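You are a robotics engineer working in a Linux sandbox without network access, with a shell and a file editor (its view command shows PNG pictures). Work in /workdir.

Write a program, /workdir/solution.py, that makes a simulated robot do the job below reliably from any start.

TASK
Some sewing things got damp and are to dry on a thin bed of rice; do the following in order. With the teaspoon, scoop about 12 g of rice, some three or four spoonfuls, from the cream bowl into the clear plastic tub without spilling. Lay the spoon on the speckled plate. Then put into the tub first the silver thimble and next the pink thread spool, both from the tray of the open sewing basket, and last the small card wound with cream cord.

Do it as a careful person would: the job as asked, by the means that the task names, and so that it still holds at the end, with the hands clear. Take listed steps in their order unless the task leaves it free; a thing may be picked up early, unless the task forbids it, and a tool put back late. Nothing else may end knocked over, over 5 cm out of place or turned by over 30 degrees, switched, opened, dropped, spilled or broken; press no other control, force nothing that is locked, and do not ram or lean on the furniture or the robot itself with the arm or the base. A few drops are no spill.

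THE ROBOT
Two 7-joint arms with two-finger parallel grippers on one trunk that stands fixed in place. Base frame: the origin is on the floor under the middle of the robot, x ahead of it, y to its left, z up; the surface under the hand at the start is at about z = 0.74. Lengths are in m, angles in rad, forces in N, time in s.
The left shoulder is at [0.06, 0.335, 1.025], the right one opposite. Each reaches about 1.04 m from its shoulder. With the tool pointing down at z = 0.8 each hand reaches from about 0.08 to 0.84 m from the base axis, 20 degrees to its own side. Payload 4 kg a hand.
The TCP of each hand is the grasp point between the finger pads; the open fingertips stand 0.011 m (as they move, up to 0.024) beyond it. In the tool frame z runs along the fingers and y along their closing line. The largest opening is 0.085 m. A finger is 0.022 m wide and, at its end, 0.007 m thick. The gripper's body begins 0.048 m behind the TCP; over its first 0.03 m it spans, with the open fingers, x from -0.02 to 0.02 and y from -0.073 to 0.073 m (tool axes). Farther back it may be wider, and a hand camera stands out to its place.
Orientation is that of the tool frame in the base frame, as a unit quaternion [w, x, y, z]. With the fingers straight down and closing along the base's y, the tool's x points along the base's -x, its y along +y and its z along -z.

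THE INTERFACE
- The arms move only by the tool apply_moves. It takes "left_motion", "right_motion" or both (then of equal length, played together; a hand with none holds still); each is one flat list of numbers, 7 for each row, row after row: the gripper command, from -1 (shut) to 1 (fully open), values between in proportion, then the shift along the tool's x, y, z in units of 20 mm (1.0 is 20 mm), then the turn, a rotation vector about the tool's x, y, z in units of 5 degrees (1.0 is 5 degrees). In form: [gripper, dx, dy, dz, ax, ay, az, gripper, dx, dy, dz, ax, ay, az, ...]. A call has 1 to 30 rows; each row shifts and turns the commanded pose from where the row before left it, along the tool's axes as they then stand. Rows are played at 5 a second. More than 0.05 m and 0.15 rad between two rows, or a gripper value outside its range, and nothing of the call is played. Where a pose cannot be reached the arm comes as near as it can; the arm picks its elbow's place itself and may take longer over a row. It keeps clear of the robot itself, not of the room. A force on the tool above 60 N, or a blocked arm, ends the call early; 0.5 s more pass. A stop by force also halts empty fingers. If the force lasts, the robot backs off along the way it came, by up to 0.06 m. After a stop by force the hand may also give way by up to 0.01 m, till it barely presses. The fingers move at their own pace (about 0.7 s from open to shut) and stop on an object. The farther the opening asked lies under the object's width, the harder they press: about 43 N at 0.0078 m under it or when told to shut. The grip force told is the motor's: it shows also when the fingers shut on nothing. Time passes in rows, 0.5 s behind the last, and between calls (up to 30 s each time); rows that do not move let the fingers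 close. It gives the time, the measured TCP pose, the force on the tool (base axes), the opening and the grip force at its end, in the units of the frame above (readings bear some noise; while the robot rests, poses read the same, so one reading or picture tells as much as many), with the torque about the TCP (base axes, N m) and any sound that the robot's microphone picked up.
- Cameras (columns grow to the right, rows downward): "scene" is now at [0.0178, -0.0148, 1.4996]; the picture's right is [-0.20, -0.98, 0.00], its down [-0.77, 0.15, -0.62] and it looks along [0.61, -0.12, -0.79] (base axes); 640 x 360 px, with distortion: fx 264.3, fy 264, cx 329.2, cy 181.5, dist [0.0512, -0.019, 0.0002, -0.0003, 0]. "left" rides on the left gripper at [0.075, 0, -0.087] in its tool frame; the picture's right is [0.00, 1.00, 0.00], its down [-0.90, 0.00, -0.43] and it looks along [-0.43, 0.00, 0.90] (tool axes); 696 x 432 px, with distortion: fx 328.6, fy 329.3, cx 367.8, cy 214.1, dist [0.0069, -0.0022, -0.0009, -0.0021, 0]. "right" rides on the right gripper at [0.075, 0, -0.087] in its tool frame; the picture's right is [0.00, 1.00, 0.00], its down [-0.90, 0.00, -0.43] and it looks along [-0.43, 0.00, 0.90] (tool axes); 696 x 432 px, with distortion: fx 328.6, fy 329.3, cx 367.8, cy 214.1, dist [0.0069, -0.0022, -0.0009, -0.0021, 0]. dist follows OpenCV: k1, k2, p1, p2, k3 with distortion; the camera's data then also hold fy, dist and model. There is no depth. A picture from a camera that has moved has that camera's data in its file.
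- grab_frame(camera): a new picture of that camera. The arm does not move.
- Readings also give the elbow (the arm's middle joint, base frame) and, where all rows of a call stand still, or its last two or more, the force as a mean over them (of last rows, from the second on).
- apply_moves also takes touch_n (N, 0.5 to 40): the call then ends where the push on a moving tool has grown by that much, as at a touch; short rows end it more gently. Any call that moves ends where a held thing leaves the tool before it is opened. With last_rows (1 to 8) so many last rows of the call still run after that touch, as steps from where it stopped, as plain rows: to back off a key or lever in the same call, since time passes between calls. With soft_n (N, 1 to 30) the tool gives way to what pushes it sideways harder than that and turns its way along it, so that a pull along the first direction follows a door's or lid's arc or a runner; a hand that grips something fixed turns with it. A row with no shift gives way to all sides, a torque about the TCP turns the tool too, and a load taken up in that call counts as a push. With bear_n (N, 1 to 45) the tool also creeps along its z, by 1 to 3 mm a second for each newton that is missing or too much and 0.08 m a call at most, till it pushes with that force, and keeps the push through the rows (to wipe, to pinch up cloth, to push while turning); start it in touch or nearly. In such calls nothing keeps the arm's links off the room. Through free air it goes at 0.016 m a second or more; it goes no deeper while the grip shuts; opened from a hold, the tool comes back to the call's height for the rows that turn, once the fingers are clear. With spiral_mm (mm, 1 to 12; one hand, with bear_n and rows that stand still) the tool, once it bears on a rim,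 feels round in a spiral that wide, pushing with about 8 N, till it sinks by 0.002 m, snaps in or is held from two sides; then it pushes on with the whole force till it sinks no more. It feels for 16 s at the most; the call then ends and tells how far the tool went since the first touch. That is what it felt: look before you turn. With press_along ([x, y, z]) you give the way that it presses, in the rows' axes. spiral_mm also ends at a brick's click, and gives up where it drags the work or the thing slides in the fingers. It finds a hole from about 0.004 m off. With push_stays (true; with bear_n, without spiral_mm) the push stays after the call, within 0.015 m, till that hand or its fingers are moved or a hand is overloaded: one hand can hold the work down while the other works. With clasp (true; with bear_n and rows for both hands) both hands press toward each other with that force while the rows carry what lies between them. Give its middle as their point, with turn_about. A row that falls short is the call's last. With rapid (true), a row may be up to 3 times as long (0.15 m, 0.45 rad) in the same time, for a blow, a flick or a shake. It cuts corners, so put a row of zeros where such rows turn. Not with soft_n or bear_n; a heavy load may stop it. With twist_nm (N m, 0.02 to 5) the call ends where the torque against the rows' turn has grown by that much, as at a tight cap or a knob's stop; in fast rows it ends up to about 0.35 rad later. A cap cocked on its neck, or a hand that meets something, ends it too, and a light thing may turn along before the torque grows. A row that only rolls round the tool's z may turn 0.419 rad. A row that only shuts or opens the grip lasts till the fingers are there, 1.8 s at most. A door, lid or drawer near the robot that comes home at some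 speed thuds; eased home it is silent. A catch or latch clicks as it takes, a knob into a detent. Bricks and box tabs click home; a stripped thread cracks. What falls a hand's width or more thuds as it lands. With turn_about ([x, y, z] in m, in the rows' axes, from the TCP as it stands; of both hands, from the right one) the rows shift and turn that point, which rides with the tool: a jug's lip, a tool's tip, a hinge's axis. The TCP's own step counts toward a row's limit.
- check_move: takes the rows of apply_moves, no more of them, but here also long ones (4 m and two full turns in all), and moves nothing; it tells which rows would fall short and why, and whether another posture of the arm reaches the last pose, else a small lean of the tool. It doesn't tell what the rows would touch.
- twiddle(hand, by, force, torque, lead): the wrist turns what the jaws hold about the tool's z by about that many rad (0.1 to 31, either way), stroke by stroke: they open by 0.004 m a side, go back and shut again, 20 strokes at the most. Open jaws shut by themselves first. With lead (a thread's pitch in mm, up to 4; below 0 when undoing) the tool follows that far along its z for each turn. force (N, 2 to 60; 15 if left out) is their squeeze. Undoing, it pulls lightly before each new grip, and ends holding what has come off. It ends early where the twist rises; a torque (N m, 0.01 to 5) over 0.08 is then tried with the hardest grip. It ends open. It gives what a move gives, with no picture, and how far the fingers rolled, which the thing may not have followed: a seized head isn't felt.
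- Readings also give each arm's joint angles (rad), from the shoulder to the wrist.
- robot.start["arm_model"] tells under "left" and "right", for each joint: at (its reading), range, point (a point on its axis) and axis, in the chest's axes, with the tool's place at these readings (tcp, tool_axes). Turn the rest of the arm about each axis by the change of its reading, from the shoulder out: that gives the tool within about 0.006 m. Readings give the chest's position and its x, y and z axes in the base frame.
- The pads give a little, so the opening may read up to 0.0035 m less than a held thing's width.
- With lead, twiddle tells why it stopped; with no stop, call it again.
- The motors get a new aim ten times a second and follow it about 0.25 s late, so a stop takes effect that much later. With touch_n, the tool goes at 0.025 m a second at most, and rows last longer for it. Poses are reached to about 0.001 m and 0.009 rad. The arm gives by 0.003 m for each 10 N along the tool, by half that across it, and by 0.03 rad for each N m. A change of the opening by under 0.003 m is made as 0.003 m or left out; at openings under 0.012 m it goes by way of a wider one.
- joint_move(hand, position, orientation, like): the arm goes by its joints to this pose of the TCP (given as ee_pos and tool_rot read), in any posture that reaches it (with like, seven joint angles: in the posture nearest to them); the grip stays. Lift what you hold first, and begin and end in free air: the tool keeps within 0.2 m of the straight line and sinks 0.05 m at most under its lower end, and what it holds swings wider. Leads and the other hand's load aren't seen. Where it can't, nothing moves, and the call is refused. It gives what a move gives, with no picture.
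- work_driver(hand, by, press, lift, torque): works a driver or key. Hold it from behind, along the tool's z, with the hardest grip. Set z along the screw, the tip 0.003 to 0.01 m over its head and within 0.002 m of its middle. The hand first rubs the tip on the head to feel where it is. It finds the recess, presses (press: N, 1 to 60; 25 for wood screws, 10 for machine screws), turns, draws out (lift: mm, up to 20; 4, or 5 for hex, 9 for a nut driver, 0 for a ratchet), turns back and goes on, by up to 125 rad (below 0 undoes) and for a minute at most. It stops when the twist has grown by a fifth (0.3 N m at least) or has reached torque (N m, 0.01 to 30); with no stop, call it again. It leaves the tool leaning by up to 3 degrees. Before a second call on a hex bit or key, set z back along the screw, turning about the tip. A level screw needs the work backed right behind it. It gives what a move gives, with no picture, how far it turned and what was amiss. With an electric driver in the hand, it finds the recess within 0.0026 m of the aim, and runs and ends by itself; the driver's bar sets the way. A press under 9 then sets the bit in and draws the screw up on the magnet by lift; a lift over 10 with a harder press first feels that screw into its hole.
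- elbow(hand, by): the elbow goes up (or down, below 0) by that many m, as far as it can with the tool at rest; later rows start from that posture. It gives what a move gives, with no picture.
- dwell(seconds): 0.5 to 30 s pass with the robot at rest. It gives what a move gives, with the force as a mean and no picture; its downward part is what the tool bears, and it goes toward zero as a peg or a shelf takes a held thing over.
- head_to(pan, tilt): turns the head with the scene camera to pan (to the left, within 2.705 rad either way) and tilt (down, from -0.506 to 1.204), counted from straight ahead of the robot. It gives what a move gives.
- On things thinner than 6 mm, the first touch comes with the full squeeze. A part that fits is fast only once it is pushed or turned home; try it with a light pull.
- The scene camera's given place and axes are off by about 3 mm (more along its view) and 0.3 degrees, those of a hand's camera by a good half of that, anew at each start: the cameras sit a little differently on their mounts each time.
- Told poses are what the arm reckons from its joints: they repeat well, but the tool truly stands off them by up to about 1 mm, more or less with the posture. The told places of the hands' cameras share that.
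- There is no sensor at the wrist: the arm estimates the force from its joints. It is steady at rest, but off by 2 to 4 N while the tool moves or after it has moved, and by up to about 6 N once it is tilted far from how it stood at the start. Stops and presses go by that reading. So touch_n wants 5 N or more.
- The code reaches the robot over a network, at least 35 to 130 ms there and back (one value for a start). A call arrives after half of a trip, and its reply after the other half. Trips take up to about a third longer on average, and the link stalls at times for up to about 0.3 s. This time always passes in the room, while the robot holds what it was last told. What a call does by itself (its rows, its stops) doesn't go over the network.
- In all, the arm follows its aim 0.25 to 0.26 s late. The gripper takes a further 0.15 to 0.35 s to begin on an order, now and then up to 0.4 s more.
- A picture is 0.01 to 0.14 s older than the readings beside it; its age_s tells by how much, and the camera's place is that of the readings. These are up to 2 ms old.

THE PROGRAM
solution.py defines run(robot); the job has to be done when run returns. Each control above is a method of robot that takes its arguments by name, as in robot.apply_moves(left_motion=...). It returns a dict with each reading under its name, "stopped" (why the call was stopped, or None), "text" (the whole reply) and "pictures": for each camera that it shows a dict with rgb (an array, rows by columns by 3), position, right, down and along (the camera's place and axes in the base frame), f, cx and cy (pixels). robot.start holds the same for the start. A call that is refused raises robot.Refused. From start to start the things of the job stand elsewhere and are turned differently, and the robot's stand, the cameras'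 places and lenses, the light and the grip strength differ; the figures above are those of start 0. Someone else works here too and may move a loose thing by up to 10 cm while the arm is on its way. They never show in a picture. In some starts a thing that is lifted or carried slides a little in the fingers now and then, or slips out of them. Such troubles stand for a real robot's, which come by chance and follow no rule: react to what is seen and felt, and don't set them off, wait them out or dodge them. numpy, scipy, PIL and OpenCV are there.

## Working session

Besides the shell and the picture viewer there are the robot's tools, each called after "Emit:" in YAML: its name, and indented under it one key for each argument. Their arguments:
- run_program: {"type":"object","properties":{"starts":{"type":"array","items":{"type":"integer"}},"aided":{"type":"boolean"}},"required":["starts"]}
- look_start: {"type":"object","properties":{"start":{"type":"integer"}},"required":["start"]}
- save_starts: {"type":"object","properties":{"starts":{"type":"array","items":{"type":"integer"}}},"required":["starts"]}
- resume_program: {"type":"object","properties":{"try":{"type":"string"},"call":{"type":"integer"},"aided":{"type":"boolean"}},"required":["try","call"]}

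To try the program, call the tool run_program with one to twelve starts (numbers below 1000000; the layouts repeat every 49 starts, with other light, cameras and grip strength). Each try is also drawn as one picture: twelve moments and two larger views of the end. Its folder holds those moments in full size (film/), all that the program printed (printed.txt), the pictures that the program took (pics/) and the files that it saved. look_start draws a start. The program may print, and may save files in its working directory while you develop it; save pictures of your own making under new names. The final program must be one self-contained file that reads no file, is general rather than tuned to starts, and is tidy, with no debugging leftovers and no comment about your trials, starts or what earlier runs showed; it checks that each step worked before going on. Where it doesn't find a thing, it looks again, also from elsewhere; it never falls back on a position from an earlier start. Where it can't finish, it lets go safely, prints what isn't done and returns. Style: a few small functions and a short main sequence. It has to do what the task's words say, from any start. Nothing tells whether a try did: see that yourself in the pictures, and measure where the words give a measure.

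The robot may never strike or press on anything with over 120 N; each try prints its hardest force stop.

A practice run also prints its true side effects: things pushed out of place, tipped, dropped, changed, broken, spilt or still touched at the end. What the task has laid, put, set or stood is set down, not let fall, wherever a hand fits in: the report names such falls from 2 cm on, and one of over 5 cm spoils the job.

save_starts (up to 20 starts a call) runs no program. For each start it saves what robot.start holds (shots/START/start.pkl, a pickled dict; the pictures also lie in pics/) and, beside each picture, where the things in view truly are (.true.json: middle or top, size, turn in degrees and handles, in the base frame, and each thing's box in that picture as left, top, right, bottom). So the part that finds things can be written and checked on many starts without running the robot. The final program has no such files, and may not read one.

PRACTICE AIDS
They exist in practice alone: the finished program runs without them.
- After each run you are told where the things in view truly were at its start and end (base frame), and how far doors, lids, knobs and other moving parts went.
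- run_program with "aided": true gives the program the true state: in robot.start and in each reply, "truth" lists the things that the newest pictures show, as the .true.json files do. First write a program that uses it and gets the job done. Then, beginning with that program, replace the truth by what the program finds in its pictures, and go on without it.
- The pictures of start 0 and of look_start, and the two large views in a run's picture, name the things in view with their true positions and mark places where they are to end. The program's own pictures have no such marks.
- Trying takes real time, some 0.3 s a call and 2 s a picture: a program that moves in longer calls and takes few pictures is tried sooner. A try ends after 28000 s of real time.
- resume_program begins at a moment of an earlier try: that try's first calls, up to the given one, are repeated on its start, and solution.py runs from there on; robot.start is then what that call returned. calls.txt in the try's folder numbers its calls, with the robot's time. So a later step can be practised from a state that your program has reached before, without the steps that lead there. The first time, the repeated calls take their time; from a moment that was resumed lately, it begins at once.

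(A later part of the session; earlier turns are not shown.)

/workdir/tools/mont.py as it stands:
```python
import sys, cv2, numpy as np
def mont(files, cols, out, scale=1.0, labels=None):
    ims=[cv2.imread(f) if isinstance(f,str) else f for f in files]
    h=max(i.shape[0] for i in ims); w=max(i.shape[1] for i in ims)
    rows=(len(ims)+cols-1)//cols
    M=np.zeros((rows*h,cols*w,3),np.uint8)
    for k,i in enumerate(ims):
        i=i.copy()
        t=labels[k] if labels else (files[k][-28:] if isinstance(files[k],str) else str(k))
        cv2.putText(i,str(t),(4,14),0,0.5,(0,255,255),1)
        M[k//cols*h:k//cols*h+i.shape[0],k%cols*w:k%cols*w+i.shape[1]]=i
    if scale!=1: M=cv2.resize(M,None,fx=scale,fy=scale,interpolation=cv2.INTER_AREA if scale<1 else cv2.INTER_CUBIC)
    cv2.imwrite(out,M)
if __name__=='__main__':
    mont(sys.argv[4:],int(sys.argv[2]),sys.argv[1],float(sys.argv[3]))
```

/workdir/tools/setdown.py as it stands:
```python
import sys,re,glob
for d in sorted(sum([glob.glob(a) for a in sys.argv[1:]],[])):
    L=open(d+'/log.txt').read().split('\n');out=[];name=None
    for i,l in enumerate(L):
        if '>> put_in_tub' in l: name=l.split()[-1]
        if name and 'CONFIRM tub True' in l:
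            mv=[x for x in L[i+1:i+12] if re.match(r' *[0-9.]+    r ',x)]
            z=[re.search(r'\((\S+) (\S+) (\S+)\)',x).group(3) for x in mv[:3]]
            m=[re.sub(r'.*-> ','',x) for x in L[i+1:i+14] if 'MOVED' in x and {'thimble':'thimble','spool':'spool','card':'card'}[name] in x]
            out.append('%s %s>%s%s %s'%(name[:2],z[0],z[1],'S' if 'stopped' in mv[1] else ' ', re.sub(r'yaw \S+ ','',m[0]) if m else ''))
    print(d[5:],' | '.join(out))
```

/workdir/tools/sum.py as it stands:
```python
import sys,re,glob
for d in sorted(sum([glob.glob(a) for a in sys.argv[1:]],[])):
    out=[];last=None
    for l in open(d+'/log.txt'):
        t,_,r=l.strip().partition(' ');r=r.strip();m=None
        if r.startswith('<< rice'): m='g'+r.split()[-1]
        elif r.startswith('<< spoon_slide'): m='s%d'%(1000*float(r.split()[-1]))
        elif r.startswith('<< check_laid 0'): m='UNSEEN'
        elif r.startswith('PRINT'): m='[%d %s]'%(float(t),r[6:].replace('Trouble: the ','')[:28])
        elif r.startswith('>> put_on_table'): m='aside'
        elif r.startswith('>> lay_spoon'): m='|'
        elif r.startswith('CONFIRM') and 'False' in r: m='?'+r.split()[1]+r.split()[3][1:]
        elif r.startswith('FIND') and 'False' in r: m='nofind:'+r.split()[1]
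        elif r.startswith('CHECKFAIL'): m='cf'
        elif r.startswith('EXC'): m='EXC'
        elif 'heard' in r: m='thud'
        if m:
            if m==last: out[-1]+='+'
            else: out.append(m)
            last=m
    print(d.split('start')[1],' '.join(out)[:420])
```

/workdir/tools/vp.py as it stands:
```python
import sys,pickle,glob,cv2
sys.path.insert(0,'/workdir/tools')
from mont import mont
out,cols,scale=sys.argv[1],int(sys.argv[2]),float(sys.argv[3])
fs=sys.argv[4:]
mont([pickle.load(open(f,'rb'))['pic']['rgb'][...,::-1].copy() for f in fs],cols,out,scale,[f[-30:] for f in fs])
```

Emit:
run_program:
  starts: [81,82,83,84,85,86,87,88,89,90,92,93]
  aided: true

```text
start 81: the program ran to its end; ended at 425 s after 300 calls; force stops 0; side effects: none; picture: runs/041_start81/film.png
truly, at the start (base frame, m): teaspoon middle [0.478, -0.164, 0.747], turned 93.0 degrees; cereal bowl middle [0.59, -0.15, 0.774], turned 90.0 degrees; notions tub middle [0.77, -0.13, 0.765], turned 90.0 degrees; plate middle [0.389, -0.428, 0.753], turned -38.0 degrees; thread spool middle [0.785, 0.4, 0.825], turned 90.0 degrees; card of piping cord middle [0.513, 0.114, 0.755], turned -136.0 degrees; drinking glass middle [0.405, -0.128, 0.814], turned 90.0 degrees; starch can cap middle [0.498, 0.392, 0.864], turned 100.0 degrees; steam iron middle [0.66, 0.219, 0.863], turned -81.0 degrees; steam iron cord middle [0.428, 0.322, 0.749]; starch can middle [0.498, 0.392, 0.803], turned 100.0 degrees; thread spool middle [0.65, 0.325, 0.825], turned 90.0 degrees; thread spool middle [0.605, 0.412, 0.825], turned 90.0 degrees; notions tray middle [0.69, 0.369, 0.821], turned 90.0 degrees; steam iron plug middle [0.33, 0.557, 0.875], turned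 0.0 degrees; sewing basket middle [0.69, 0.369, 0.784], turned 90.0 degrees
truly, at the end (base frame, m): teaspoon middle [0.39, -0.432, 0.755], turned 90.0 degrees; cereal bowl middle [0.59, -0.15, 0.774], turned 90.0 degrees; notions tub middle [0.767, -0.119, 0.765], turned 92.0 degrees; plate middle [0.389, -0.428, 0.753], turned -38.0 degrees; thimble middle [0.746, -0.082, 0.758], turned 156.0 degrees; thread spool middle [0.782, -0.085, 0.761], turned 105.0 degrees; card of piping cord middle [0.767, -0.132, 0.763], turned -179.0 degrees; starch can cap middle [0.498, 0.392, 0.864], turned 100.0 degrees; sewing basket lid middle [0.69, 0.511, 0.914], turned to 108.0 degrees (shut 0.0, open 108.0); thread spool middle [0.65, 0.325, 0.825], turned 90.0 degrees; thread spool middle [0.605, 0.412, 0.825], turned 90.0 degrees; steam iron middle [0.66, 0.219, 0.863], turned -81.0 degrees; notions tray middle [0.69, 0.369, 0.821], turned 90.0 degrees; elastic roll middle [0.765, 0.322, 0.824], turned 90.0 degrees; starch can middle [0.498, 0.392, 0.803], turned 100.0 degrees; drinking glass middle [0.405, -0.128, 0.814], turned 90.0 degrees
truly, parts that move: sewing basket lid turns from 0 (shut) to 108 (open) degrees: 108 at the start, 108 to 108 on the way, 108 at the end; steam iron heat dial turns from 0 (shut) to 270 (open) degrees: 0 at the start, 0 to 0 on the way, 0 at the end; basket handle turns from -116 (shut) to 116 (open) degrees: 116 at the start, 116 to 116 on the way, 116 at the end

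start 82: the program ran to its end; ended at 392 s after 275 calls; force stops 0; side effects: none; picture: runs/041_start82/film.png
truly, at the start (base frame, m): teaspoon middle [0.388, -0.033, 0.747], turned 40.0 degrees; cereal bowl middle [0.64, -0.2, 0.774], turned 90.0 degrees; notions tub middle [0.82, -0.18, 0.765], turned 90.0 degrees; plate middle [0.463, -0.487, 0.753], turned 141.0 degrees; thimble middle [0.775, 0.375, 0.82], turned 90.0 degrees; thread spool middle [0.835, 0.35, 0.825], turned 90.0 degrees; card of piping cord middle [0.533, -0.075, 0.755], turned -4.0 degrees; drinking glass middle [0.455, -0.178, 0.814], turned 90.0 degrees; starch can cap middle [0.548, 0.342, 0.864], turned 100.0 degrees; steam iron middle [0.71, 0.169, 0.863], turned -81.0 degrees; steam iron cord middle [0.478, 0.272, 0.749]; starch can middle [0.548, 0.342, 0.803], turned 100.0 degrees; thread spool middle [0.7, 0.275, 0.825], turned 90.0 degrees; thread spool middle [0.655, 0.362, 0.825], turned 90.0 degrees
truly, at the end (base frame, m): teaspoon middle [0.463, -0.486, 0.754], turned -60.0 degrees; cereal bowl middle [0.64, -0.2, 0.774], turned 90.0 degrees; notions tub middle [0.815, -0.168, 0.765], turned 96.0 degrees; plate middle [0.463, -0.487, 0.753], turned 141.0 degrees; thread spool middle [0.834, -0.129, 0.761], turned 85.0 degrees; card of piping cord middle [0.814, -0.182, 0.763], turned -175.0 degrees; starch can cap middle [0.548, 0.342, 0.864], turned 100.0 degrees; sewing basket lid middle [0.74, 0.461, 0.914], turned to 108.0 degrees (shut 0.0, open 108.0); thread spool middle [0.655, 0.362, 0.825], turned 90.0 degrees; drinking glass middle [0.455, -0.178, 0.814], turned 90.0 degrees; thread spool middle [0.7, 0.275, 0.825], turned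 90.0 degrees; starch can middle [0.548, 0.342, 0.803], turned 100.0 degrees; notions tray middle [0.74, 0.319, 0.821], turned 90.0 degrees; steam iron middle [0.71, 0.169, 0.863], turned -81.0 degrees; steam iron plug middle [0.38, 0.507, 0.875], turned 0.0 degrees; sewing basket middle [0.74, 0.319, 0.784], turned 90.0 degrees
truly, parts that move: sewing basket lid turns from 0 (shut) to 108 (open) degrees: 108 at the start, 108 to 108 on the way, 108 at the end; steam iron heat dial turns from 0 (shut) to 270 (open) degrees: 0 at the start, 0 to 0 on the way, 0 at the end; basket handle turns from -116 (shut) to 116 (open) degrees: 116 at the start, 116 to 116 on the way, 116 at the end

start 83: the program ran to its end; ended at 575 s after 409 calls; force stops 0; side effects: none; picture: runs/041_start83/film.png
truly, at the start (base frame, m): teaspoon middle [0.359, -0.039, 0.747], turned 36.0 degrees; cereal bowl middle [0.64, -0.2, 0.774], turned 90.0 degrees; notions tub middle [0.82, -0.18, 0.765], turned 90.0 degrees; plate middle [0.451, -0.503, 0.753], turned -4.0 degrees; thimble middle [0.775, 0.375, 0.82], turned 90.0 degrees; thread spool middle [0.835, 0.35, 0.825], turned 90.0 degrees; card of piping cord middle [0.544, -0.03, 0.755], turned 11.0 degrees; drinking glass middle [0.455, -0.178, 0.814], turned 90.0 degrees; starch can cap middle [0.548, 0.342, 0.864], turned 100.0 degrees; steam iron middle [0.71, 0.169, 0.863], turned -81.0 degrees; steam iron cord middle [0.478, 0.272, 0.749]; starch can middle [0.548, 0.342, 0.803], turned 100.0 degrees; thread spool middle [0.7, 0.275, 0.825], turned 90.0 degrees; thread spool middle [0.655, 0.362, 0.825], turned 90.0 degrees; steam iron plug middle [0.38, 0.507, 0.875], turned 0.0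 degrees
truly, at the end (base frame, m): teaspoon middle [0.452, -0.516, 0.757], turned 89.0 degrees; cereal bowl middle [0.64, -0.2, 0.774], turned 90.0 degrees; notions tub middle [0.817, -0.178, 0.765], turned 92.0 degrees; plate middle [0.451, -0.503, 0.753], turned -4.0 degrees; thread spool middle [0.834, -0.145, 0.761], turned 77.0 degrees; card of piping cord middle [0.818, -0.193, 0.764], turned 5.0 degrees; starch can cap middle [0.548, 0.342, 0.864], turned 100.0 degrees; sewing basket lid middle [0.74, 0.461, 0.914], turned to 108.0 degrees (shut 0.0, open 108.0); thread spool middle [0.655, 0.362, 0.825], turned 90.0 degrees; drinking glass middle [0.455, -0.178, 0.814], turned 90.0 degrees; thread spool middle [0.7, 0.275, 0.825], turned 90.0 degrees; starch can middle [0.548, 0.342, 0.803], turned 100.0 degrees; notions tray middle [0.74, 0.319, 0.821], turned 90.0 degrees; steam iron middle [0.71, 0.169, 0.863], turned -81.0 degrees; steam iron plug middle [0.38, 0.507, 0.875], turned 0.0 degrees; sewing basket middle [0.74, 0.319, 0.784], turned 90.0 degrees
truly, parts that move: sewing basket lid turns from 0 (shut) to 108 (open) degrees: 108 at the start, 108 to 108 on the way, 108 at the end; steam iron heat dial turns from 0 (shut) to 270 (open) degrees: 0 at the start, 0 to 0 on the way, 0 at the end; basket handle turns from -116 (shut) to 116 (open) degrees: 116 at the start, 116 to 116 on the way, 116 at the end

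start 84: the program ran to its end; ended at 422 s after 321 calls; force stops 0; side effects: none; picture: runs/041_start84/film.png
truly, at the start (base frame, m): teaspoon middle [0.432, 0.024, 0.747], turned 45.0 degrees; cereal bowl middle [0.59, -0.15, 0.774], turned 90.0 degrees; notions tub middle [0.77, -0.13, 0.765], turned 90.0 degrees; plate middle [0.443, -0.358, 0.753], turned 180.0 degrees; thread spool middle [0.785, 0.4, 0.825], turned 90.0 degrees; card of piping cord middle [0.522, 0.099, 0.755], turned -18.0 degrees; drinking glass middle [0.405, -0.128, 0.814], turned 90.0 degrees; starch can cap middle [0.498, 0.392, 0.864], turned 100.0 degrees; steam iron middle [0.66, 0.218, 0.863], turned -81.0 degrees; steam iron cord middle [0.428, 0.322, 0.749]; starch can middle [0.498, 0.392, 0.803], turned 100.0 degrees; thread spool middle [0.65, 0.325, 0.825], turned 90.0 degrees; thread spool middle [0.605, 0.412, 0.825], turned 90.0 degrees; notions tray middle [0.69, 0.369, 0.821], turned 90.0 degrees; steam iron plug middle [0.33, 0.557, 0.875], turned 0.0 degrees
truly, at the end (base frame, m): teaspoon middle [0.441, -0.351, 0.756], turned -60.0 degrees; cereal bowl middle [0.59, -0.15, 0.774], turned 90.0 degrees; notions tub middle [0.767, -0.119, 0.765], turned 93.0 degrees; plate middle [0.443, -0.358, 0.753], turned 179.0 degrees; thimble middle [0.752, -0.071, 0.757], turned 85.0 degrees; thread spool middle [0.785, -0.085, 0.761], turned 71.0 degrees; card of piping cord middle [0.769, -0.134, 0.764], turned 1.0 degrees; starch can cap middle [0.498, 0.392, 0.864], turned 100.0 degrees; sewing basket lid middle [0.69, 0.51, 0.914], turned to 108.0 degrees (shut 0.0, open 108.0); thread spool middle [0.65, 0.325, 0.825], turned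 90.0 degrees; thread spool middle [0.605, 0.412, 0.825], turned 90.0 degrees; steam iron middle [0.66, 0.218, 0.863], turned -81.0 degrees; notions tray middle [0.69, 0.369, 0.821], turned 90.0 degrees; elastic roll middle [0.765, 0.322, 0.824], turned 90.0 degrees; starch can middle [0.498, 0.392, 0.803], turned 100.0 degrees; drinking glass middle [0.405, -0.128, 0.814], turned 90.0 degrees
truly, parts that move: sewing basket lid turns from 0 (shut) to 108 (open) degrees: 108 at the start, 108 to 108 on the way, 108 at the end; steam iron heat dial turns from 0 (shut) to 270 (open) degrees: 0 at the start, 0 to 0 on the way, 0 at the end; basket handle turns from -116 (shut) to 116 (open) degrees: 116 at the start, 116 to 116 on the way, 116 at the end

start 85: the program ran to its end; ended at 370 s after 253 calls; force stops 0; side effects: none; picture: runs/041_start85/film.png
truly, at the start (base frame, m): teaspoon middle [0.397, 0.011, 0.747], turned 176.0 degrees; cereal bowl middle [0.59, -0.2, 0.774], turned 90.0 degrees; notions tub middle [0.77, -0.18, 0.765], turned 90.0 degrees; plate middle [0.389, -0.475, 0.753], turned -122.0 degrees; thimble middle [0.725, 0.375, 0.82], turned 90.0 degrees; thread spool middle [0.785, 0.35, 0.825], turned 90.0 degrees; card of piping cord middle [0.524, 0.051, 0.755], turned -110.0 degrees; starch can cap middle [0.498, 0.342, 0.864], turned 100.0 degrees; steam iron middle [0.66, 0.169, 0.863], turned -81.0 degrees; drinking glass middle [0.405, -0.178, 0.814], turned 90.0 degrees; starch can middle [0.498, 0.342, 0.803], turned 100.0 degrees; thread spool middle [0.65, 0.275, 0.825], turned 90.0 degrees; thread spool middle [0.605, 0.362, 0.825], turned 90.0 degrees; steam iron cord middle [0.428,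 0.272, 0.749]; notions tray middle [0.69, 0.319, 0.821], turned 90.0 degrees; sewing basket lid middle [0.69, 0.461, 0.914], turned to 108.0 degrees (shut 0.0, open 108.0)
truly, at the end (base frame, m): teaspoon middle [0.387, -0.477, 0.754], turned -90.0 degrees; cereal bowl middle [0.59, -0.2, 0.774], turned 90.0 degrees; notions tub middle [0.763, -0.174, 0.765], turned 95.0 degrees; plate middle [0.389, -0.475, 0.753], turned -122.0 degrees; thimble middle [0.737, -0.14, 0.756], turned 87.0 degrees; thread spool middle [0.779, -0.14, 0.761], turned 78.0 degrees; card of piping cord middle [0.763, -0.189, 0.763], turned -176.0 degrees; sewing basket lid middle [0.69, 0.461, 0.914], turned to 108.0 degrees (shut 0.0, open 108.0); starch can cap middle [0.498, 0.342, 0.864], turned 100.0 degrees; thread spool middle [0.605, 0.362, 0.825], turned 90.0 degrees; thread spool middle [0.65, 0.275, 0.825], turned 90.0 degrees; notions tray middle [0.69, 0.319, 0.821], turned 90.0 degrees; drinking glass middle [0.405, -0.178, 0.814], turned 90.0 degrees; starch can middle [0.498, 0.342, 0.803], turned 100.0 degrees; steam iron middle [0.66, 0.169, 0.863], turned -81.0 degrees; elastic roll middle [0.765, 0.272, 0.824], turned 90.0 degrees
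truly, parts that move: sewing basket lid turns from 0 (shut) to 108 (open) degrees: 108 at the start, 108 to 108 on the way, 108 at the end; steam iron heat dial turns from 0 (shut) to 270 (open) degrees: 0 at the start, 0 to 0 on the way, 0 at the end; basket handle turns from -116 (shut) to 116 (open) degrees: 116 at the start, 116 to 116 on the way, 116 at the end

start 86: the program ran to its end; ended at 531 s after 372 calls; force stops 0; side effects: none; picture: runs/041_start86/film.png
truly, at the start (base frame, m): teaspoon middle [0.394, -0.082, 0.747], turned -159.0 degrees; cereal bowl middle [0.64, -0.2, 0.774], turned 90.0 degrees; notions tub middle [0.82, -0.18, 0.765], turned 90.0 degrees; plate middle [0.534, -0.543, 0.753], turned 66.0 degrees; thread spool middle [0.835, 0.35, 0.825], turned 90.0 degrees; card of piping cord middle [0.548, -0.029, 0.755], turned -73.0 degrees; starch can cap middle [0.548, 0.342, 0.864], turned 100.0 degrees; drinking glass middle [0.455, -0.178, 0.814], turned 90.0 degrees; steam iron middle [0.71, 0.169, 0.863], turned -81.0 degrees; starch can middle [0.548, 0.342, 0.803], turned 100.0 degrees; steam iron cord middle [0.478, 0.272, 0.749]; thread spool middle [0.7, 0.275, 0.825], turned 90.0 degrees; thread spool middle [0.655, 0.362, 0.825], turned 90.0 degrees; notions tray middle [0.74, 0.319, 0.821], turned 90.0 degrees; sewing basket middle [0.74, 0.319, 0.784], turned 90.0 degrees; steam iron plug middle [0.38, 0.507, 0.875], turned 0.0 degrees
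truly, at the end (base frame, m): teaspoon middle [0.537, -0.552, 0.757], turned 90.0 degrees; cereal bowl middle [0.64, -0.2, 0.774], turned 90.0 degrees; notions tub middle [0.816, -0.175, 0.765], turned 92.0 degrees; plate middle [0.534, -0.543, 0.753], turned 66.0 degrees; thread spool middle [0.835, -0.142, 0.761], turned 108.0 degrees; card of piping cord middle [0.818, -0.19, 0.765], turned 1.0 degrees; starch can cap middle [0.548, 0.342, 0.864], turned 100.0 degrees; sewing basket lid middle [0.74, 0.461, 0.914], turned to 108.0 degrees (shut 0.0, open 108.0); thread spool middle [0.655, 0.362, 0.825], turned 90.0 degrees; drinking glass middle [0.455, -0.178, 0.814], turned 90.0 degrees; thread spool middle [0.7, 0.275, 0.825], turned 90.0 degrees; starch can middle [0.548, 0.342, 0.803], turned 100.0 degrees; notions tray middle [0.74, 0.319, 0.821], turned 90.0 degrees; steam iron middle [0.71, 0.169, 0.863], turned -81.0 degrees; steam iron plug middle [0.38, 0.507, 0.875], turned 0.0 degrees; sewing basket middle [0.74, 0.319, 0.784], turned 90.0 degrees
truly, parts that move: sewing basket lid turns from 0 (shut) to 108 (open) degrees: 108 at the start, 108 to 108 on the way, 108 at the end; steam iron heat dial turns from 0 (shut) to 270 (open) degrees: 0 at the start, 0 to 0 on the way, 0 at the end; basket handle turns from -116 (shut) to 116 (open) degrees: 116 at the start, 116 to 116 on the way, 116 at the end

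start 87: the program ran to its end; ended at 377 s after 268 calls; force stops 0; side effects: none; picture: runs/041_start87/film.png
truly, at the start (base frame, m): teaspoon middle [0.352, -0.078, 0.747], turned 71.0 degrees; cereal bowl middle [0.64, -0.2, 0.774], turned 90.0 degrees; notions tub middle [0.82, -0.18, 0.765], turned 90.0 degrees; plate middle [0.428, -0.499, 0.753], turned 76.0 degrees; thimble middle [0.775, 0.375, 0.82], turned 90.0 degrees; thread spool middle [0.835, 0.35, 0.825], turned 90.0 degrees; card of piping cord middle [0.511, 0.023, 0.755], turned 115.0 degrees; starch can cap middle [0.548, 0.342, 0.864], turned 100.0 degrees; drinking glass middle [0.455, -0.178, 0.814], turned 90.0 degrees; starch can middle [0.548, 0.342, 0.803], turned 100.0 degrees; steam iron middle [0.71, 0.168, 0.863], turned -81.0 degrees; steam iron cord middle [0.478, 0.272, 0.749]; thread spool middle [0.7, 0.275, 0.825], turned 90.0 degrees; thread spool middle [0.655, 0.362, 0.825], turned 90.0 degrees; steam iron plug middle [0.38, 0.507, 0.875], turned 0.0 degrees; notions tray middle [0.74, 0.319, 0.821], turned 90.0 degrees
truly, at the end (base frame, m): teaspoon middle [0.427, -0.5, 0.754], turned -90.0 degrees; cereal bowl middle [0.64, -0.2, 0.774], turned 90.0 degrees; notions tub middle [0.812, -0.176, 0.765], turned 95.0 degrees; plate middle [0.428, -0.499, 0.753], turned 76.0 degrees; thread spool middle [0.832, -0.141, 0.761], turned 111.0 degrees; card of piping cord middle [0.814, -0.193, 0.764], turned -174.0 degrees; starch can cap middle [0.548, 0.342, 0.864], turned 100.0 degrees; sewing basket lid middle [0.74, 0.46, 0.914], turned to 108.0 degrees (shut 0.0, open 108.0); thread spool middle [0.655, 0.362, 0.825], turned 90.0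 degrees; drinking glass middle [0.455, -0.178, 0.814], turned 90.0 degrees; thread spool middle [0.7, 0.275, 0.825], turned 90.0 degrees; starch can middle [0.548, 0.342, 0.803], turned 100.0 degrees; notions tray middle [0.74, 0.319, 0.821], turned 90.0 degrees; steam iron middle [0.71, 0.168, 0.863], turned -81.0 degrees; steam iron plug middle [0.38, 0.507, 0.875], turned 0.0 degrees; sewing basket middle [0.74, 0.319, 0.784], turned 90.0 degrees
truly, parts that move: sewing basket lid turns from 0 (shut) to 108 (open) degrees: 108 at the start, 108 to 108 on the way, 108 at the end; steam iron heat dial turns from 0 (shut) to 270 (open) degrees: 0 at the start, 0 to 0 on the way, 0 at the end; basket handle turns from -116 (shut) to 116 (open) degrees: 116 at the start, 116 to 116 on the way, 116 at the end

start 88: the program ran to its end; ended at 379 s after 267 calls; force stops 0; side effects: none; picture: runs/041_start88/film.png
truly, at the start (base frame, m): teaspoon middle [0.376, -0.028, 0.747], turned -62.0 degrees; cereal bowl middle [0.64, -0.2, 0.774], turned 90.0 degrees; notions tub middle [0.82, -0.18, 0.765], turned 90.0 degrees; plate middle [0.423, -0.554, 0.753], turned -179.0 degrees; thimble middle [0.775, 0.375, 0.82], turned 90.0 degrees; thread spool middle [0.835, 0.35, 0.825], turned 90.0 degrees; card of piping cord middle [0.555, 0.051, 0.755], turned -159.0 degrees; drinking glass middle [0.455, -0.178, 0.814], turned 90.0 degrees; starch can cap middle [0.548, 0.342, 0.864], turned 100.0 degrees; steam iron cord middle [0.478, 0.272, 0.749]; starch can middle [0.548, 0.342, 0.803], turned 100.0 degrees; steam iron middle [0.71, 0.169, 0.863], turned -81.0 degrees; steam iron plug middle [0.38, 0.507, 0.875], turned 0.0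 degrees; thread spool middle [0.7, 0.275, 0.825], turned 90.0 degrees; notions tray middle [0.74, 0.319, 0.821], turned 90.0 degrees
truly, at the end (base frame, m): teaspoon middle [0.424, -0.552, 0.753], turned 90.0 degrees; cereal bowl middle [0.64, -0.2, 0.774], turned 90.0 degrees; notions tub middle [0.815, -0.179, 0.765], turned 94.0 degrees; plate middle [0.423, -0.554, 0.753], turned -179.0 degrees; thread spool middle [0.831, -0.144, 0.76], turned 77.0 degrees; card of piping cord middle [0.817, -0.195, 0.764], turned -173.0 degrees; starch can cap middle [0.548, 0.342, 0.864], turned 100.0 degrees; sewing basket lid middle [0.74, 0.461, 0.914], turned to 108.0 degrees (shut 0.0, open 108.0); thread spool middle [0.655, 0.362, 0.825], turned 90.0 degrees; drinking glass middle [0.455, -0.178, 0.814], turned 90.0 degrees; thread spool middle [0.7, 0.275, 0.825], turned 90.0 degrees; starch can middle [0.548, 0.342, 0.803], turned 100.0 degrees; notions tray middle [0.74, 0.319, 0.821], turned 90.0 degrees; steam iron middle [0.71, 0.169, 0.863], turned -81.0 degrees; steam iron plug middle [0.38, 0.507, 0.875], turned 0.0 degrees; sewing basket middle [0.74, 0.319, 0.784], turned 90.0 degrees
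truly, parts that move: sewing basket lid turns from 0 (shut) to 108 (open) degrees: 108 at the start, 108 to 108 on the way, 108 at the end; steam iron heat dial turns from 0 (shut) to 270 (open) degrees: 0 at the start, 0 to 0 on the way, 0 at the end; basket handle turns from -116 (shut) to 116 (open) degrees: 116 at the start, 116 to 116 on the way, 116 at the end

start 89: the program ran to its end; ended at 459 s after 330 calls; force stops 0; side effects: none; picture: runs/041_start89/film.png
truly, at the start (base frame, m): teaspoon middle [0.422, -0.008, 0.747], turned 85.0 degrees; cereal bowl middle [0.59, -0.2, 0.774], turned 90.0 degrees; notions tub middle [0.77, -0.18, 0.765], turned 90.0 degrees; plate middle [0.451, -0.547, 0.753], turned 15.0 degrees; thimble middle [0.725, 0.375, 0.82], turned 90.0 degrees; thread spool middle [0.785, 0.35, 0.825], turned 90.0 degrees; card of piping cord middle [0.503, 0.067, 0.755], turned 41.0 degrees; steam iron middle [0.66, 0.169, 0.863], turned -81.0 degrees; starch can cap middle [0.498, 0.342, 0.864], turned 100.0 degrees; drinking glass middle [0.405, -0.178, 0.814], turned 90.0 degrees; thread spool middle [0.65, 0.275, 0.825], turned 90.0 degrees; steam iron cord middle [0.428, 0.272, 0.749]; starch can middle [0.498, 0.342, 0.803], turned 100.0 degrees; thread spool middle [0.605, 0.362, 0.825], turned 90.0 degrees; notions tray middle [0.69, 0.319, 0.821], turned 90.0 degrees; elastic roll middle [0.765, 0.272, 0.824], turned 90.0 degrees
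truly, at the end (base frame, m): teaspoon middle [0.45, -0.545, 0.754], turned 90.0 degrees; cereal bowl middle [0.59, -0.2, 0.774], turned 90.0 degrees; notions tub middle [0.766, -0.172, 0.765], turned 93.0 degrees; plate middle [0.451, -0.547, 0.753], turned 15.0 degrees; thimble middle [0.745, -0.132, 0.757], turned 82.0 degrees; thread spool middle [0.786, -0.137, 0.761], turned 109.0 degrees; card of piping cord middle [0.766, -0.183, 0.763], turned 2.0 degrees; sewing basket lid middle [0.69, 0.461, 0.914], turned to 108.0 degrees (shut 0.0, open 108.0); starch can cap middle [0.498, 0.342, 0.864], turned 100.0 degrees; thread spool middle [0.605, 0.362, 0.825], turned 90.0 degrees; thread spool middle [0.65, 0.275, 0.825], turned 90.0 degrees; notions tray middle [0.69, 0.319, 0.821], turned 90.0 degrees; drinking glass middle [0.405, -0.178, 0.814], turned 90.0 degrees; starch can middle [0.498, 0.342, 0.803], turned 100.0 degrees; steam iron middle [0.66, 0.169, 0.863], turned -81.0 degrees; elastic roll middle [0.765, 0.272, 0.824], turned 90.0 degrees
truly, parts that move: sewing basket lid turns from 0 (shut) to 108 (open) degrees: 108 at the start, 108 to 108 on the way, 108 at the end; steam iron heat dial turns from 0 (shut) to 270 (open) degrees: 0 at the start, 0 to 0 on the way, 0 at the end; basket handle turns from -116 (shut) to 116 (open) degrees: 116 at the start, 116 to 116 on the way, 116 at the end

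start 90: the program ran to its end; ended at 391 s after 282 calls; force stops 0; side effects: none; picture: runs/041_start90/film.png
truly, at the start (base frame, m): teaspoon middle [0.264, 0.032, 0.747], turned 170.0 degrees; cereal bowl middle [0.54, -0.15, 0.774], turned 90.0 degrees; notions tub middle [0.72, -0.13, 0.765], turned 90.0 degrees; plate middle [0.344, -0.44, 0.753], turned -115.0 degrees; thimble middle [0.675, 0.425, 0.82], turned 90.0 degrees; thread spool middle [0.735, 0.4, 0.825], turned 90.0 degrees; card of piping cord middle [0.387, 0.119, 0.755], turned -12.0 degrees; steam iron middle [0.61, 0.219, 0.863], turned -81.0 degrees; starch can cap middle [0.448, 0.392, 0.864], turned 100.0 degrees; drinking glass middle [0.355, -0.128, 0.814], turned 90.0 degrees; thread spool middle [0.6, 0.325, 0.825], turned 90.0 degrees; thread spool middle [0.555, 0.412, 0.825], turned 90.0 degrees; starch can middle [0.448, 0.392, 0.803], turned 100.0 degrees; notions tray middle [0.64, 0.369, 0.821], turned 90.0 degrees; elastic roll middle [0.715, 0.322, 0.824], turned 90.0 degrees; steam iron cord middle [0.378, 0.322, 0.749]
truly, at the end (base frame, m): teaspoon middle [0.348, -0.432, 0.757], turned -120.0 degrees; cereal bowl middle [0.54, -0.15, 0.774], turned 90.0 degrees; notions tub middle [0.715, -0.124, 0.765], turned 93.0 degrees; plate middle [0.344, -0.44, 0.753], turned -115.0 degrees; thimble middle [0.695, -0.085, 0.757], turned 101.0 degrees; thread spool middle [0.737, -0.087, 0.762], turned 82.0 degrees; card of piping cord middle [0.716, -0.14, 0.765], turned 1.0 degrees; sewing basket lid middle [0.64, 0.511, 0.914], turned to 108.0 degrees (shut 0.0, open 108.0); thread spool middle [0.6, 0.325, 0.825], turned 90.0 degrees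; starch can cap middle [0.448, 0.392, 0.864], turned 100.0 degrees; thread spool middle [0.555, 0.412, 0.825], turned 90.0 degrees; notions tray middle [0.64, 0.369, 0.821], turned 90.0 degrees; steam iron middle [0.61, 0.219, 0.863], turned -81.0 degrees; elastic roll middle [0.715, 0.322, 0.824], turned 90.0 degrees; sewing basket middle [0.64, 0.369, 0.784], turned 90.0 degrees; starch can middle [0.448, 0.392, 0.803], turned 100.0 degrees
truly, parts that move: sewing basket lid turns from 0 (shut) to 108 (open) degrees: 108 at the start, 108 to 108 on the way, 108 at the end; steam iron heat dial turns from 0 (shut) to 270 (open) degrees: 0 at the start, 0 to 0 on the way, 0 at the end; basket handle turns from -116 (shut) to 116 (open) degrees: 116 at the start, 116 to 116 on the way, 116 at the end

start 92: the program ran to its end; ended at 376 s after 270 calls; force stops 0; side effects: none; picture: runs/041_start92/film.png
truly, at the start (base frame, m): teaspoon middle [0.411, 0.004, 0.747], turned 175.0 degrees; cereal bowl middle [0.59, -0.2, 0.774], turned 90.0 degrees; notions tub middle [0.77, -0.18, 0.765], turned 90.0 degrees; plate middle [0.375, -0.443, 0.753], turned -13.0 degrees; thimble middle [0.725, 0.375, 0.82], turned 90.0 degrees; thread spool middle [0.785, 0.35, 0.825], turned 90.0 degrees; card of piping cord middle [0.458, -0.075, 0.755], turned -75.0 degrees; steam iron middle [0.66, 0.169, 0.863], turned -81.0 degrees; starch can cap middle [0.498, 0.342, 0.864], turned 100.0 degrees; thread spool middle [0.65, 0.275, 0.825], turned 90.0 degrees; starch can middle [0.498, 0.342, 0.803], turned 100.0 degrees; thread spool middle [0.605, 0.362, 0.825], turned 90.0 degrees; drinking glass middle [0.405, -0.178, 0.814], turned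 90.0 degrees; notions tray middle [0.69, 0.319, 0.821], turned 90.0 degrees; steam iron cord middle [0.428, 0.272, 0.749]; elastic roll middle [0.765, 0.272, 0.824], turned 90.0 degrees
truly, at the end (base frame, m): teaspoon middle [0.374, -0.423, 0.758], turned -90.0 degrees; cereal bowl middle [0.59, -0.2, 0.774], turned 90.0 degrees; notions tub middle [0.761, -0.183, 0.765], turned 95.0 degrees; plate middle [0.375, -0.443, 0.753], turned -13.0 degrees; thimble middle [0.736, -0.139, 0.756], turned 86.0 degrees; thread spool middle [0.783, -0.148, 0.761], turned 72.0 degrees; card of piping cord middle [0.76, -0.199, 0.762], turned 6.0 degrees; sewing basket lid middle [0.69, 0.461, 0.914], turned to 108.0 degrees (shut 0.0, open 108.0); starch can cap middle [0.498, 0.342, 0.864], turned 100.0 degrees; thread spool middle [0.605, 0.362, 0.825], turned 90.0 degrees; thread spool middle [0.65, 0.275, 0.825], turned 90.0 degrees; notions tray middle [0.69, 0.319, 0.821], turned 90.0 degrees; drinking glass middle [0.405, -0.178, 0.814], turned 90.0 degrees; starch can middle [0.498, 0.342, 0.803], turned 100.0 degrees; steam iron middle [0.66, 0.169, 0.863], turned -81.0 degrees; elastic roll middle [0.765, 0.272, 0.824], turned 90.0 degrees
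truly, parts that move: sewing basket lid turns from 0 (shut) to 108 (open) degrees: 108 at the start, 108 to 108 on the way, 108 at the end; steam iron heat dial turns from 0 (shut) to 270 (open) degrees: 0 at the start, 0 to 0 on the way, 0 at the end; basket handle turns from -116 (shut) to 116 (open) degrees: 116 at the start, 116 to 116 on the way, 116 at the end

start 93: the program ran to its end; ended at 567 s after 428 calls; force stops 0; side effects: none; picture: runs/041_start93/film.png
truly, at the start (base frame, m): teaspoon middle [0.403, 0.044, 0.747], turned 118.0 degrees; cereal bowl middle [0.59, -0.15, 0.774], turned 90.0 degrees; notions tub middle [0.77, -0.13, 0.765], turned 90.0 degrees; plate middle [0.423, -0.374, 0.753], turned 102.0 degrees; thimble middle [0.725, 0.425, 0.82], turned 90.0 degrees; thread spool middle [0.785, 0.4, 0.825], turned 90.0 degrees; card of piping cord middle [0.514, -0.003, 0.755], turned 159.0 degrees; starch can cap middle [0.498, 0.392, 0.864], turned 100.0 degrees; steam iron middle [0.66, 0.219, 0.863], turned -81.0 degrees; starch can middle [0.498, 0.392, 0.803], turned 100.0 degrees; drinking glass middle [0.405, -0.128, 0.814], turned 90.0 degrees; thread spool middle [0.65, 0.325, 0.825], turned 90.0 degrees; thread spool middle [0.605, 0.412, 0.825], turned 90.0 degrees; steam iron cord middle [0.428, 0.322, 0.749]; notions tray middle [0.69, 0.369, 0.821], turned 90.0 degrees; sewing basket middle [0.69, 0.369, 0.784], turned 90.0 degrees
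truly, at the end (base frame, m): teaspoon middle [0.424, -0.372, 0.755], turned -90.0 degrees; cereal bowl middle [0.59, -0.15, 0.774], turned 90.0 degrees; notions tub middle [0.764, -0.122, 0.765], turned 94.0 degrees; plate middle [0.423, -0.374, 0.753], turned 102.0 degrees; thimble middle [0.749, -0.081, 0.756], turned 93.0 degrees; thread spool middle [0.779, -0.087, 0.761], turned 75.0 degrees; card of piping cord middle [0.76, -0.136, 0.764], turned -178.0 degrees; starch can cap middle [0.498, 0.392, 0.864], turned 100.0 degrees; sewing basket lid middle [0.69, 0.511, 0.914], turned to 108.0 degrees (shut 0.0, open 108.0); thread spool middle [0.65, 0.325, 0.825], turned 90.0 degrees; thread spool middle [0.605, 0.412, 0.825], turned 90.0 degrees; steam iron middle [0.66, 0.219, 0.863], turned -81.0 degrees; notions tray middle [0.69, 0.369, 0.821], turned 90.0 degrees; steam iron heat dial middle [0.663, 0.219, 0.828], turned to 0.0 degrees (shut 0.0, open 270.0); elastic roll middle [0.765, 0.322, 0.824], turned 90.0 degrees; starch can middle [0.498, 0.392, 0.803], turned 100.0 degrees
truly, parts that move: sewing basket lid turns from 0 (shut) to 108 (open) degrees: 108 at the start, 108 to 108 on the way, 108 at the end; steam iron heat dial turns from 0 (shut) to 270 (open) degrees: 0 at the start, 0 to 0 on the way, 0 at the end; basket handle turns from -116 (shut) to 116 (open) degrees: 116 at the start, 116 to 116 on the way, 116 at the end
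```

```bash
cd /workdir; python tools/sum.py 'runs/041*'; python tools/setdown.py 'runs/041*'
```

```text
81 aside g4.4 s2 g7.3 s3 g10.5 s3 g10.9 | ?thimble.06 aside+
82 aside g4.7 s1 g8.1 s1 g11.5 | aside+
83 aside g5.1 s12 aside ?spoon0.07 aside cf++ [203 spoon slipped out.] g5.1 ?spoon.00+ g8.9 s1 g10.5 s1 g10.7 s9 g11.8 | ?thimble.10 aside+
84 ?spoon0.07 aside g4.4 s20 aside g8.2 s4 g12.2 | aside+
85 g4.9 s4 g6.9 s1 g10.9 | aside+
86 aside g4.3 s14 aside g7.6 s2 g9.7 s9 g10.5 s17 aside g10.9 | aside+
87 aside g5.0 s3 g8.7 s2 g12.1 | aside+
88 g4.1 s5 g7.5 s6 g10.3 s5 g10.9 | aside+
89 aside g5.2 s16 aside g8.9 s13 aside g11.5 | aside+
90 g5.6 s9 g10.8 s8 g13.7 | aside [299 spool was missed.] aside
92 aside g5.0 s6 g9.1 s8 g11.4 | aside+
93 aside g4.7 s4 g8.3 s12 aside [206 spoon slipped out.] g8.6 ?spoon.00+ [264 spoon slipped out.] g8.6 ?spoon.00+ [313 spoon slipped out.] g8.6 ?spoon.00+ g11.8 | aside+
041_start81 th 851>806  (745 -87 758) tilt 12 | sp 863>819  (782 -84 761) tilt 10 | ca 849>804  (767 -132 763) tilt 4
041_start82 th 852>806  (794 -134 758) tilt 12 | sp 860>816  (832 -131 761) tilt 3 | ca 848>806  (814 -182 763) tilt 1
041_start83 th 850>805  (798 -140 758) tilt 10 | sp 860>815  (834 -143 761) tilt 11 | ca 848>803  (818 -193 764) tilt 5
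041_start84 th 850>806  (748 -84 758) tilt 12 | sp 861>816  (784 -85 761) tilt 9 | ca 847>804  (769 -134 764) tilt 5
041_start85 th 851>806  (740 -143 757) tilt 18 | sp 860>816  (780 -137 761) tilt 9 | ca 848>804  (763 -189 763) tilt 4
041_start86 th 850>806  (791 -126 756) tilt 12 | sp 862>815  (836 -139 761) tilt 8 | ca 848>803  (818 -190 765) tilt 7
041_start87 th 852>805  (797 -141 758) tilt 11 | sp 859>815  (833 -138 761) tilt 9 | ca 849>803  (814 -193 764) tilt 176
041_start88 th 852>806  (797 -144 758) tilt 11 | sp 859>816  (832 -139 760) tilt 6 | ca 848>803  (817 -195 764) tilt 4
041_start89 th 851>807  (746 -137 757) tilt 8 | sp 860>815  (787 -136 761) tilt 11 | ca 848>804  (766 -183 763) tilt 7
041_start90 th 851>806  (695 -89 758) tilt 13 | sp 860>815  (738 -85 762) tilt 10 | ca 848>803  (716 -140 765) tilt 4
041_start92 th 850>804  (744 -145 757) tilt 3 | sp 861>816  (784 -142 761) tilt 9 | ca 849>803  (760 -199 762) tilt 3
041_start93 th 851>806  (749 -86 756) tilt 14 | sp 860>815  (779 -87 761) tilt 7 | ca 849>804  (760 -136 764) tilt 3
```

```bash
cd /workdir; awk '$1>165 && $1<335' runs/041_start93/log.txt | grep -v "^ *[0-9.]*    [lr] " | cut -c1-100 | head -52; awk '$1>196 && $1<208' runs/041_start93/log.txt | grep "^ *[0-9.]*    [lr] " | cut -c1-52,105-190; cat dev/e6.py
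```

```text
 169.1 INHAND 27 spoon off (-8 1 -3) tilt 23 vs 25
 169.1 CONFIRM tub True 0.98 (-1 -2) -0
 169.1 << rice mm2 2648 g 8.3
 169.1 << spoon_slide (-9 2 -9) 0.0129
 169.1 >> put_on_table
 180.4 >> look_for spoon
 182.2 MOVED teaspoon (819 -155 860) -> (684 -345 747) yaw -30.0 tilt 3
 185.6 FIND spoon True 0.39 (-1 1) -0 cpu 4
 185.6 >> press_flat
 192.3 CONFIRM spoon True 0.31 (-2 1) -0
 197.0 >> pick spoon
 199.6 CONFIRM spoon True 0.40 (-2 1) -0
 206.0 TROUBLE pick the spoon slipped out
 206.0 PRINT Trouble: the spoon slipped out.
 208.6 MOVED teaspoon (684 -345 747) -> (673 -337 747) yaw -32.0 tilt 0
 208.6 CONFIRM tub True 0.97 (-0 1) -0
 208.6 << rice mm2 2744 g 8.6
 208.6 >> look_for spoon
 214.3 FIND spoon True 0.41 (-1 -0) 0 cpu 7
 214.3 >> press_flat
 228.6 CONFIRM spoon False 0.00 (-1 -0) 0
 228.6 >> look_for spoon
 235.4 FIND spoon True 0.60 (-3 -2) 0 cpu 3
 241.7 CONFIRM spoon False 0.00 (-3 -2) 0
 246.7 >> pick spoon
 254.1 CONFIRM spoon True 0.41 (-2 1) 0
 264.0 TROUBLE pick the spoon slipped out
 264.0 PRINT Trouble: the spoon slipped out.
 266.7 MOVED teaspoon (674 -337 747) -> (662 -332 747) yaw -31.0 tilt 5
 266.7 CONFIRM tub True 0.98 (-0 1) -0
 266.7 << rice mm2 2729 g 8.6
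 266.7 >> look_for spoon
 272.4 FIND spoon True 0.42 (-1 1) 1 cpu 4
 272.4 >> press_flat
 283.9 CONFIRM spoon False 0.00 (-1 1) 1
 283.9 >> look_for spoon
 290.3 FIND spoon True 0.61 (-2 -2) -1 cpu 2
 295.3 CONFIRM spoon False 0.00 (-2 -2) -1
 300.1 >> pick spoon
 307.5 CONFIRM spoon True 0.48 (-2 1) -0
 313.1 TROUBLE pick the spoon slipped out
 313.1 PRINT Trouble: the spoon slipped out.
 315.8 MOVED teaspoon (663 -331 747) -> (660 -329 747) yaw -30.0 tilt 5
 315.8 CONFIRM tub True 0.98 (-0 1) -0
 315.8 << rice mm2 2743 g 8.6
 315.8 >> look_for spoon
 321.5 FIND spoon True 0.47 (-1 0) -0 cpu 4
 321.5 >> press_flat
 333.2 CONFIRM spoon False 0.00 (-1 0) -0
 333.2 >> look_for spoon
 197.0    r (630 -314 817) yaw -30 gap 0.0 elb (316 
 198.4    r (630 -314 817) yaw -30 gap 0.022 elb (31 
 199.6    r (656 -329 817) yaw -30 gap 0.022 elb (33 
 200.8    r (656 -328 788) yaw -30 gap 0.022 elb (34 
 202.6    r (656 -329 766) yaw -30 gap 0.022 elb (35 
 204.3    r (656 -329 767) yaw -30 gap 0.008 elb (35 
 206.0    r (655 -330 814) yaw -30 gap 0.0 elb (334 'stopped in row 4 (right hand): the held thing left the tool; the commanded pose is no


def run(robot):
    room=Room();arm=Arm(robot,'right',room)
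    arm.fingers(.03)
    arm.follow([raised(arm.pose,1.0-arm.pose[2,3])])
    arm.follow(arm.sweep(arm.pose,hand((.72,-.17,1.0),90)))
    T=[t for t in robot.grab_frame(camera='right')['truth'] if t['name']=='notions tub'][0]['centre']
    x,y=T[0]-.041,T[1]
    arm.follow([hand((x,y,.84),90)]);arm.follow([hand((x,y,.79),90)],step=.01)
    arm.fingers(0)
    arm.follow([hand((x,y,.9),90)],step=.02)
    arm.follow([hand((.66,-.42,.98),90)],step=.03)
    P=arm.pose
    R=lambda a:pinned(frame(pitch=-a)@P,(0,0,0),P[:3,3]+(.16*a/130,0,.1*a/130))
    arm.play(arm.rows([R(40),R(80),R(110),R(135)],.04,.1))
    P=arm.pose
    arm.play(arm.rows([raised(P,.035),P]*4,.04,.1))
    cv2.imwrite('end.png',robot.grab_frame(camera='right')['pictures']['right']['rgb'][...,::-1])
```

```bash
cd /workdir; awk '($1>214 && $1<265)||($1>305&&$1<314)' runs/041_start93/log.txt | grep "^ *[0-9.]*    [lr] " | sed -E 's/ elb \([^)]*\)//' | cut -c1-130; python tools/vp.py view/s.png 3 0.6 runs/041_start93/v3[1278]_* runs/041_start93/v4[12]_*
```

```text
 214.3    r (569 -326 869) yaw -45 gap 0.0 q [0.7, 0.6, 0.7, 1.9, -0.0, 0.5, -0.9] 
 221.9    r (570 -326 868) yaw -45 gap 0.0 q [0.7, 0.6, 0.7, 1.9, -0.0, 0.5, -0.9] 
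 228.6    r (630 -312 817) yaw 149 gap 0.0 q [-0.3, 1.3, -1.0, 0.7, 0.7, 1.7, 2.3] 
 231.3    r (662 -449 870) yaw 120 gap 0.0 q [-0.5, 1.3, -1.0, 0.4, 0.6, 1.8, 2.2] 
 233.1    r (684 -381 870) yaw 105 gap 0.0 q [-0.5, 1.3, -1.0, 0.7, 0.5, 1.6, 1.8] 
 235.4    r (711 -442 868) yaw 75 gap 0.0 q [-0.6, 1.2, -1.0, 0.8, 0.5, 1.4, 1.4] 
 241.7    r (628 -313 817) yaw 148 gap 0.0 q [-0.3, 1.3, -1.0, 0.7, 0.7, 1.7, 2.3] 
 242.8    r (628 -313 788) yaw 148 gap 0.0 q [-0.3, 1.4, -1.1, 0.7, 0.7, 1.7, 2.3] 
 245.0    r (628 -313 769) yaw 148 gap 0.0 q [-0.3, 1.4, -1.0, 0.8, 0.7, 1.7, 2.3] ['stopped in row 7 (right hand): the force on t
 246.7    r (628 -313 817) yaw 149 gap 0.0 q [-0.3, 1.3, -1.1, 0.7, 0.7, 1.7, 2.3] 
 247.9    r (627 -313 817) yaw 149 gap 0.022 q [-0.3, 1.3, -1.0, 0.7, 0.7, 1.7, 2.3] 
 254.1    r (645 -324 817) yaw -31 gap 0.022 q [0.4, 0.8, 0.4, 1.7, -0.0, 0.4, -0.7] 
 255.2    r (646 -321 787) yaw -32 gap 0.022 q [0.4, 0.8, 0.4, 1.7, -0.0, 0.3, -0.7] 
 257.0    r (646 -321 767) yaw -32 gap 0.022 q [0.4, 0.9, 0.4, 1.7, -0.1, 0.3, -0.7] 
 262.5    r (647 -321 767) yaw -31 gap 0.008 q [0.4, 0.9, 0.4, 1.7, -0.1, 0.2, -0.7] 
 264.0    r (646 -321 815) yaw -31 gap 0.0 q [0.4, 0.8, 0.4, 1.7, 0.0, 0.4, -0.7] ['stopped in row 4 (right hand): the held thing 
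 307.5    r (634 -318 817) yaw -31 gap 0.022 q [0.4, 0.7, 0.4, 1.8, 0.0, 0.3, -0.7] 
 308.6    r (635 -316 787) yaw -30 gap 0.022 q [0.4, 0.8, 0.4, 1.8, 0.0, 0.3, -0.7] 
 310.3    r (635 -315 766) yaw -30 gap 0.022 q [0.4, 0.8, 0.4, 1.8, 0.0, 0.2, -0.7] 
 311.9    r (635 -316 767) yaw -30 gap 0.008 q [0.4, 0.8, 0.4, 1.8, 0.0, 0.2, -0.7] 
 313.1    r (634 -314 814) yaw -30 gap 0.0 q [0.4, 0.7, 0.4, 1.8, 0.0, 0.3, -0.7] ['stopped in row 4 (right hand): the held thing 
```

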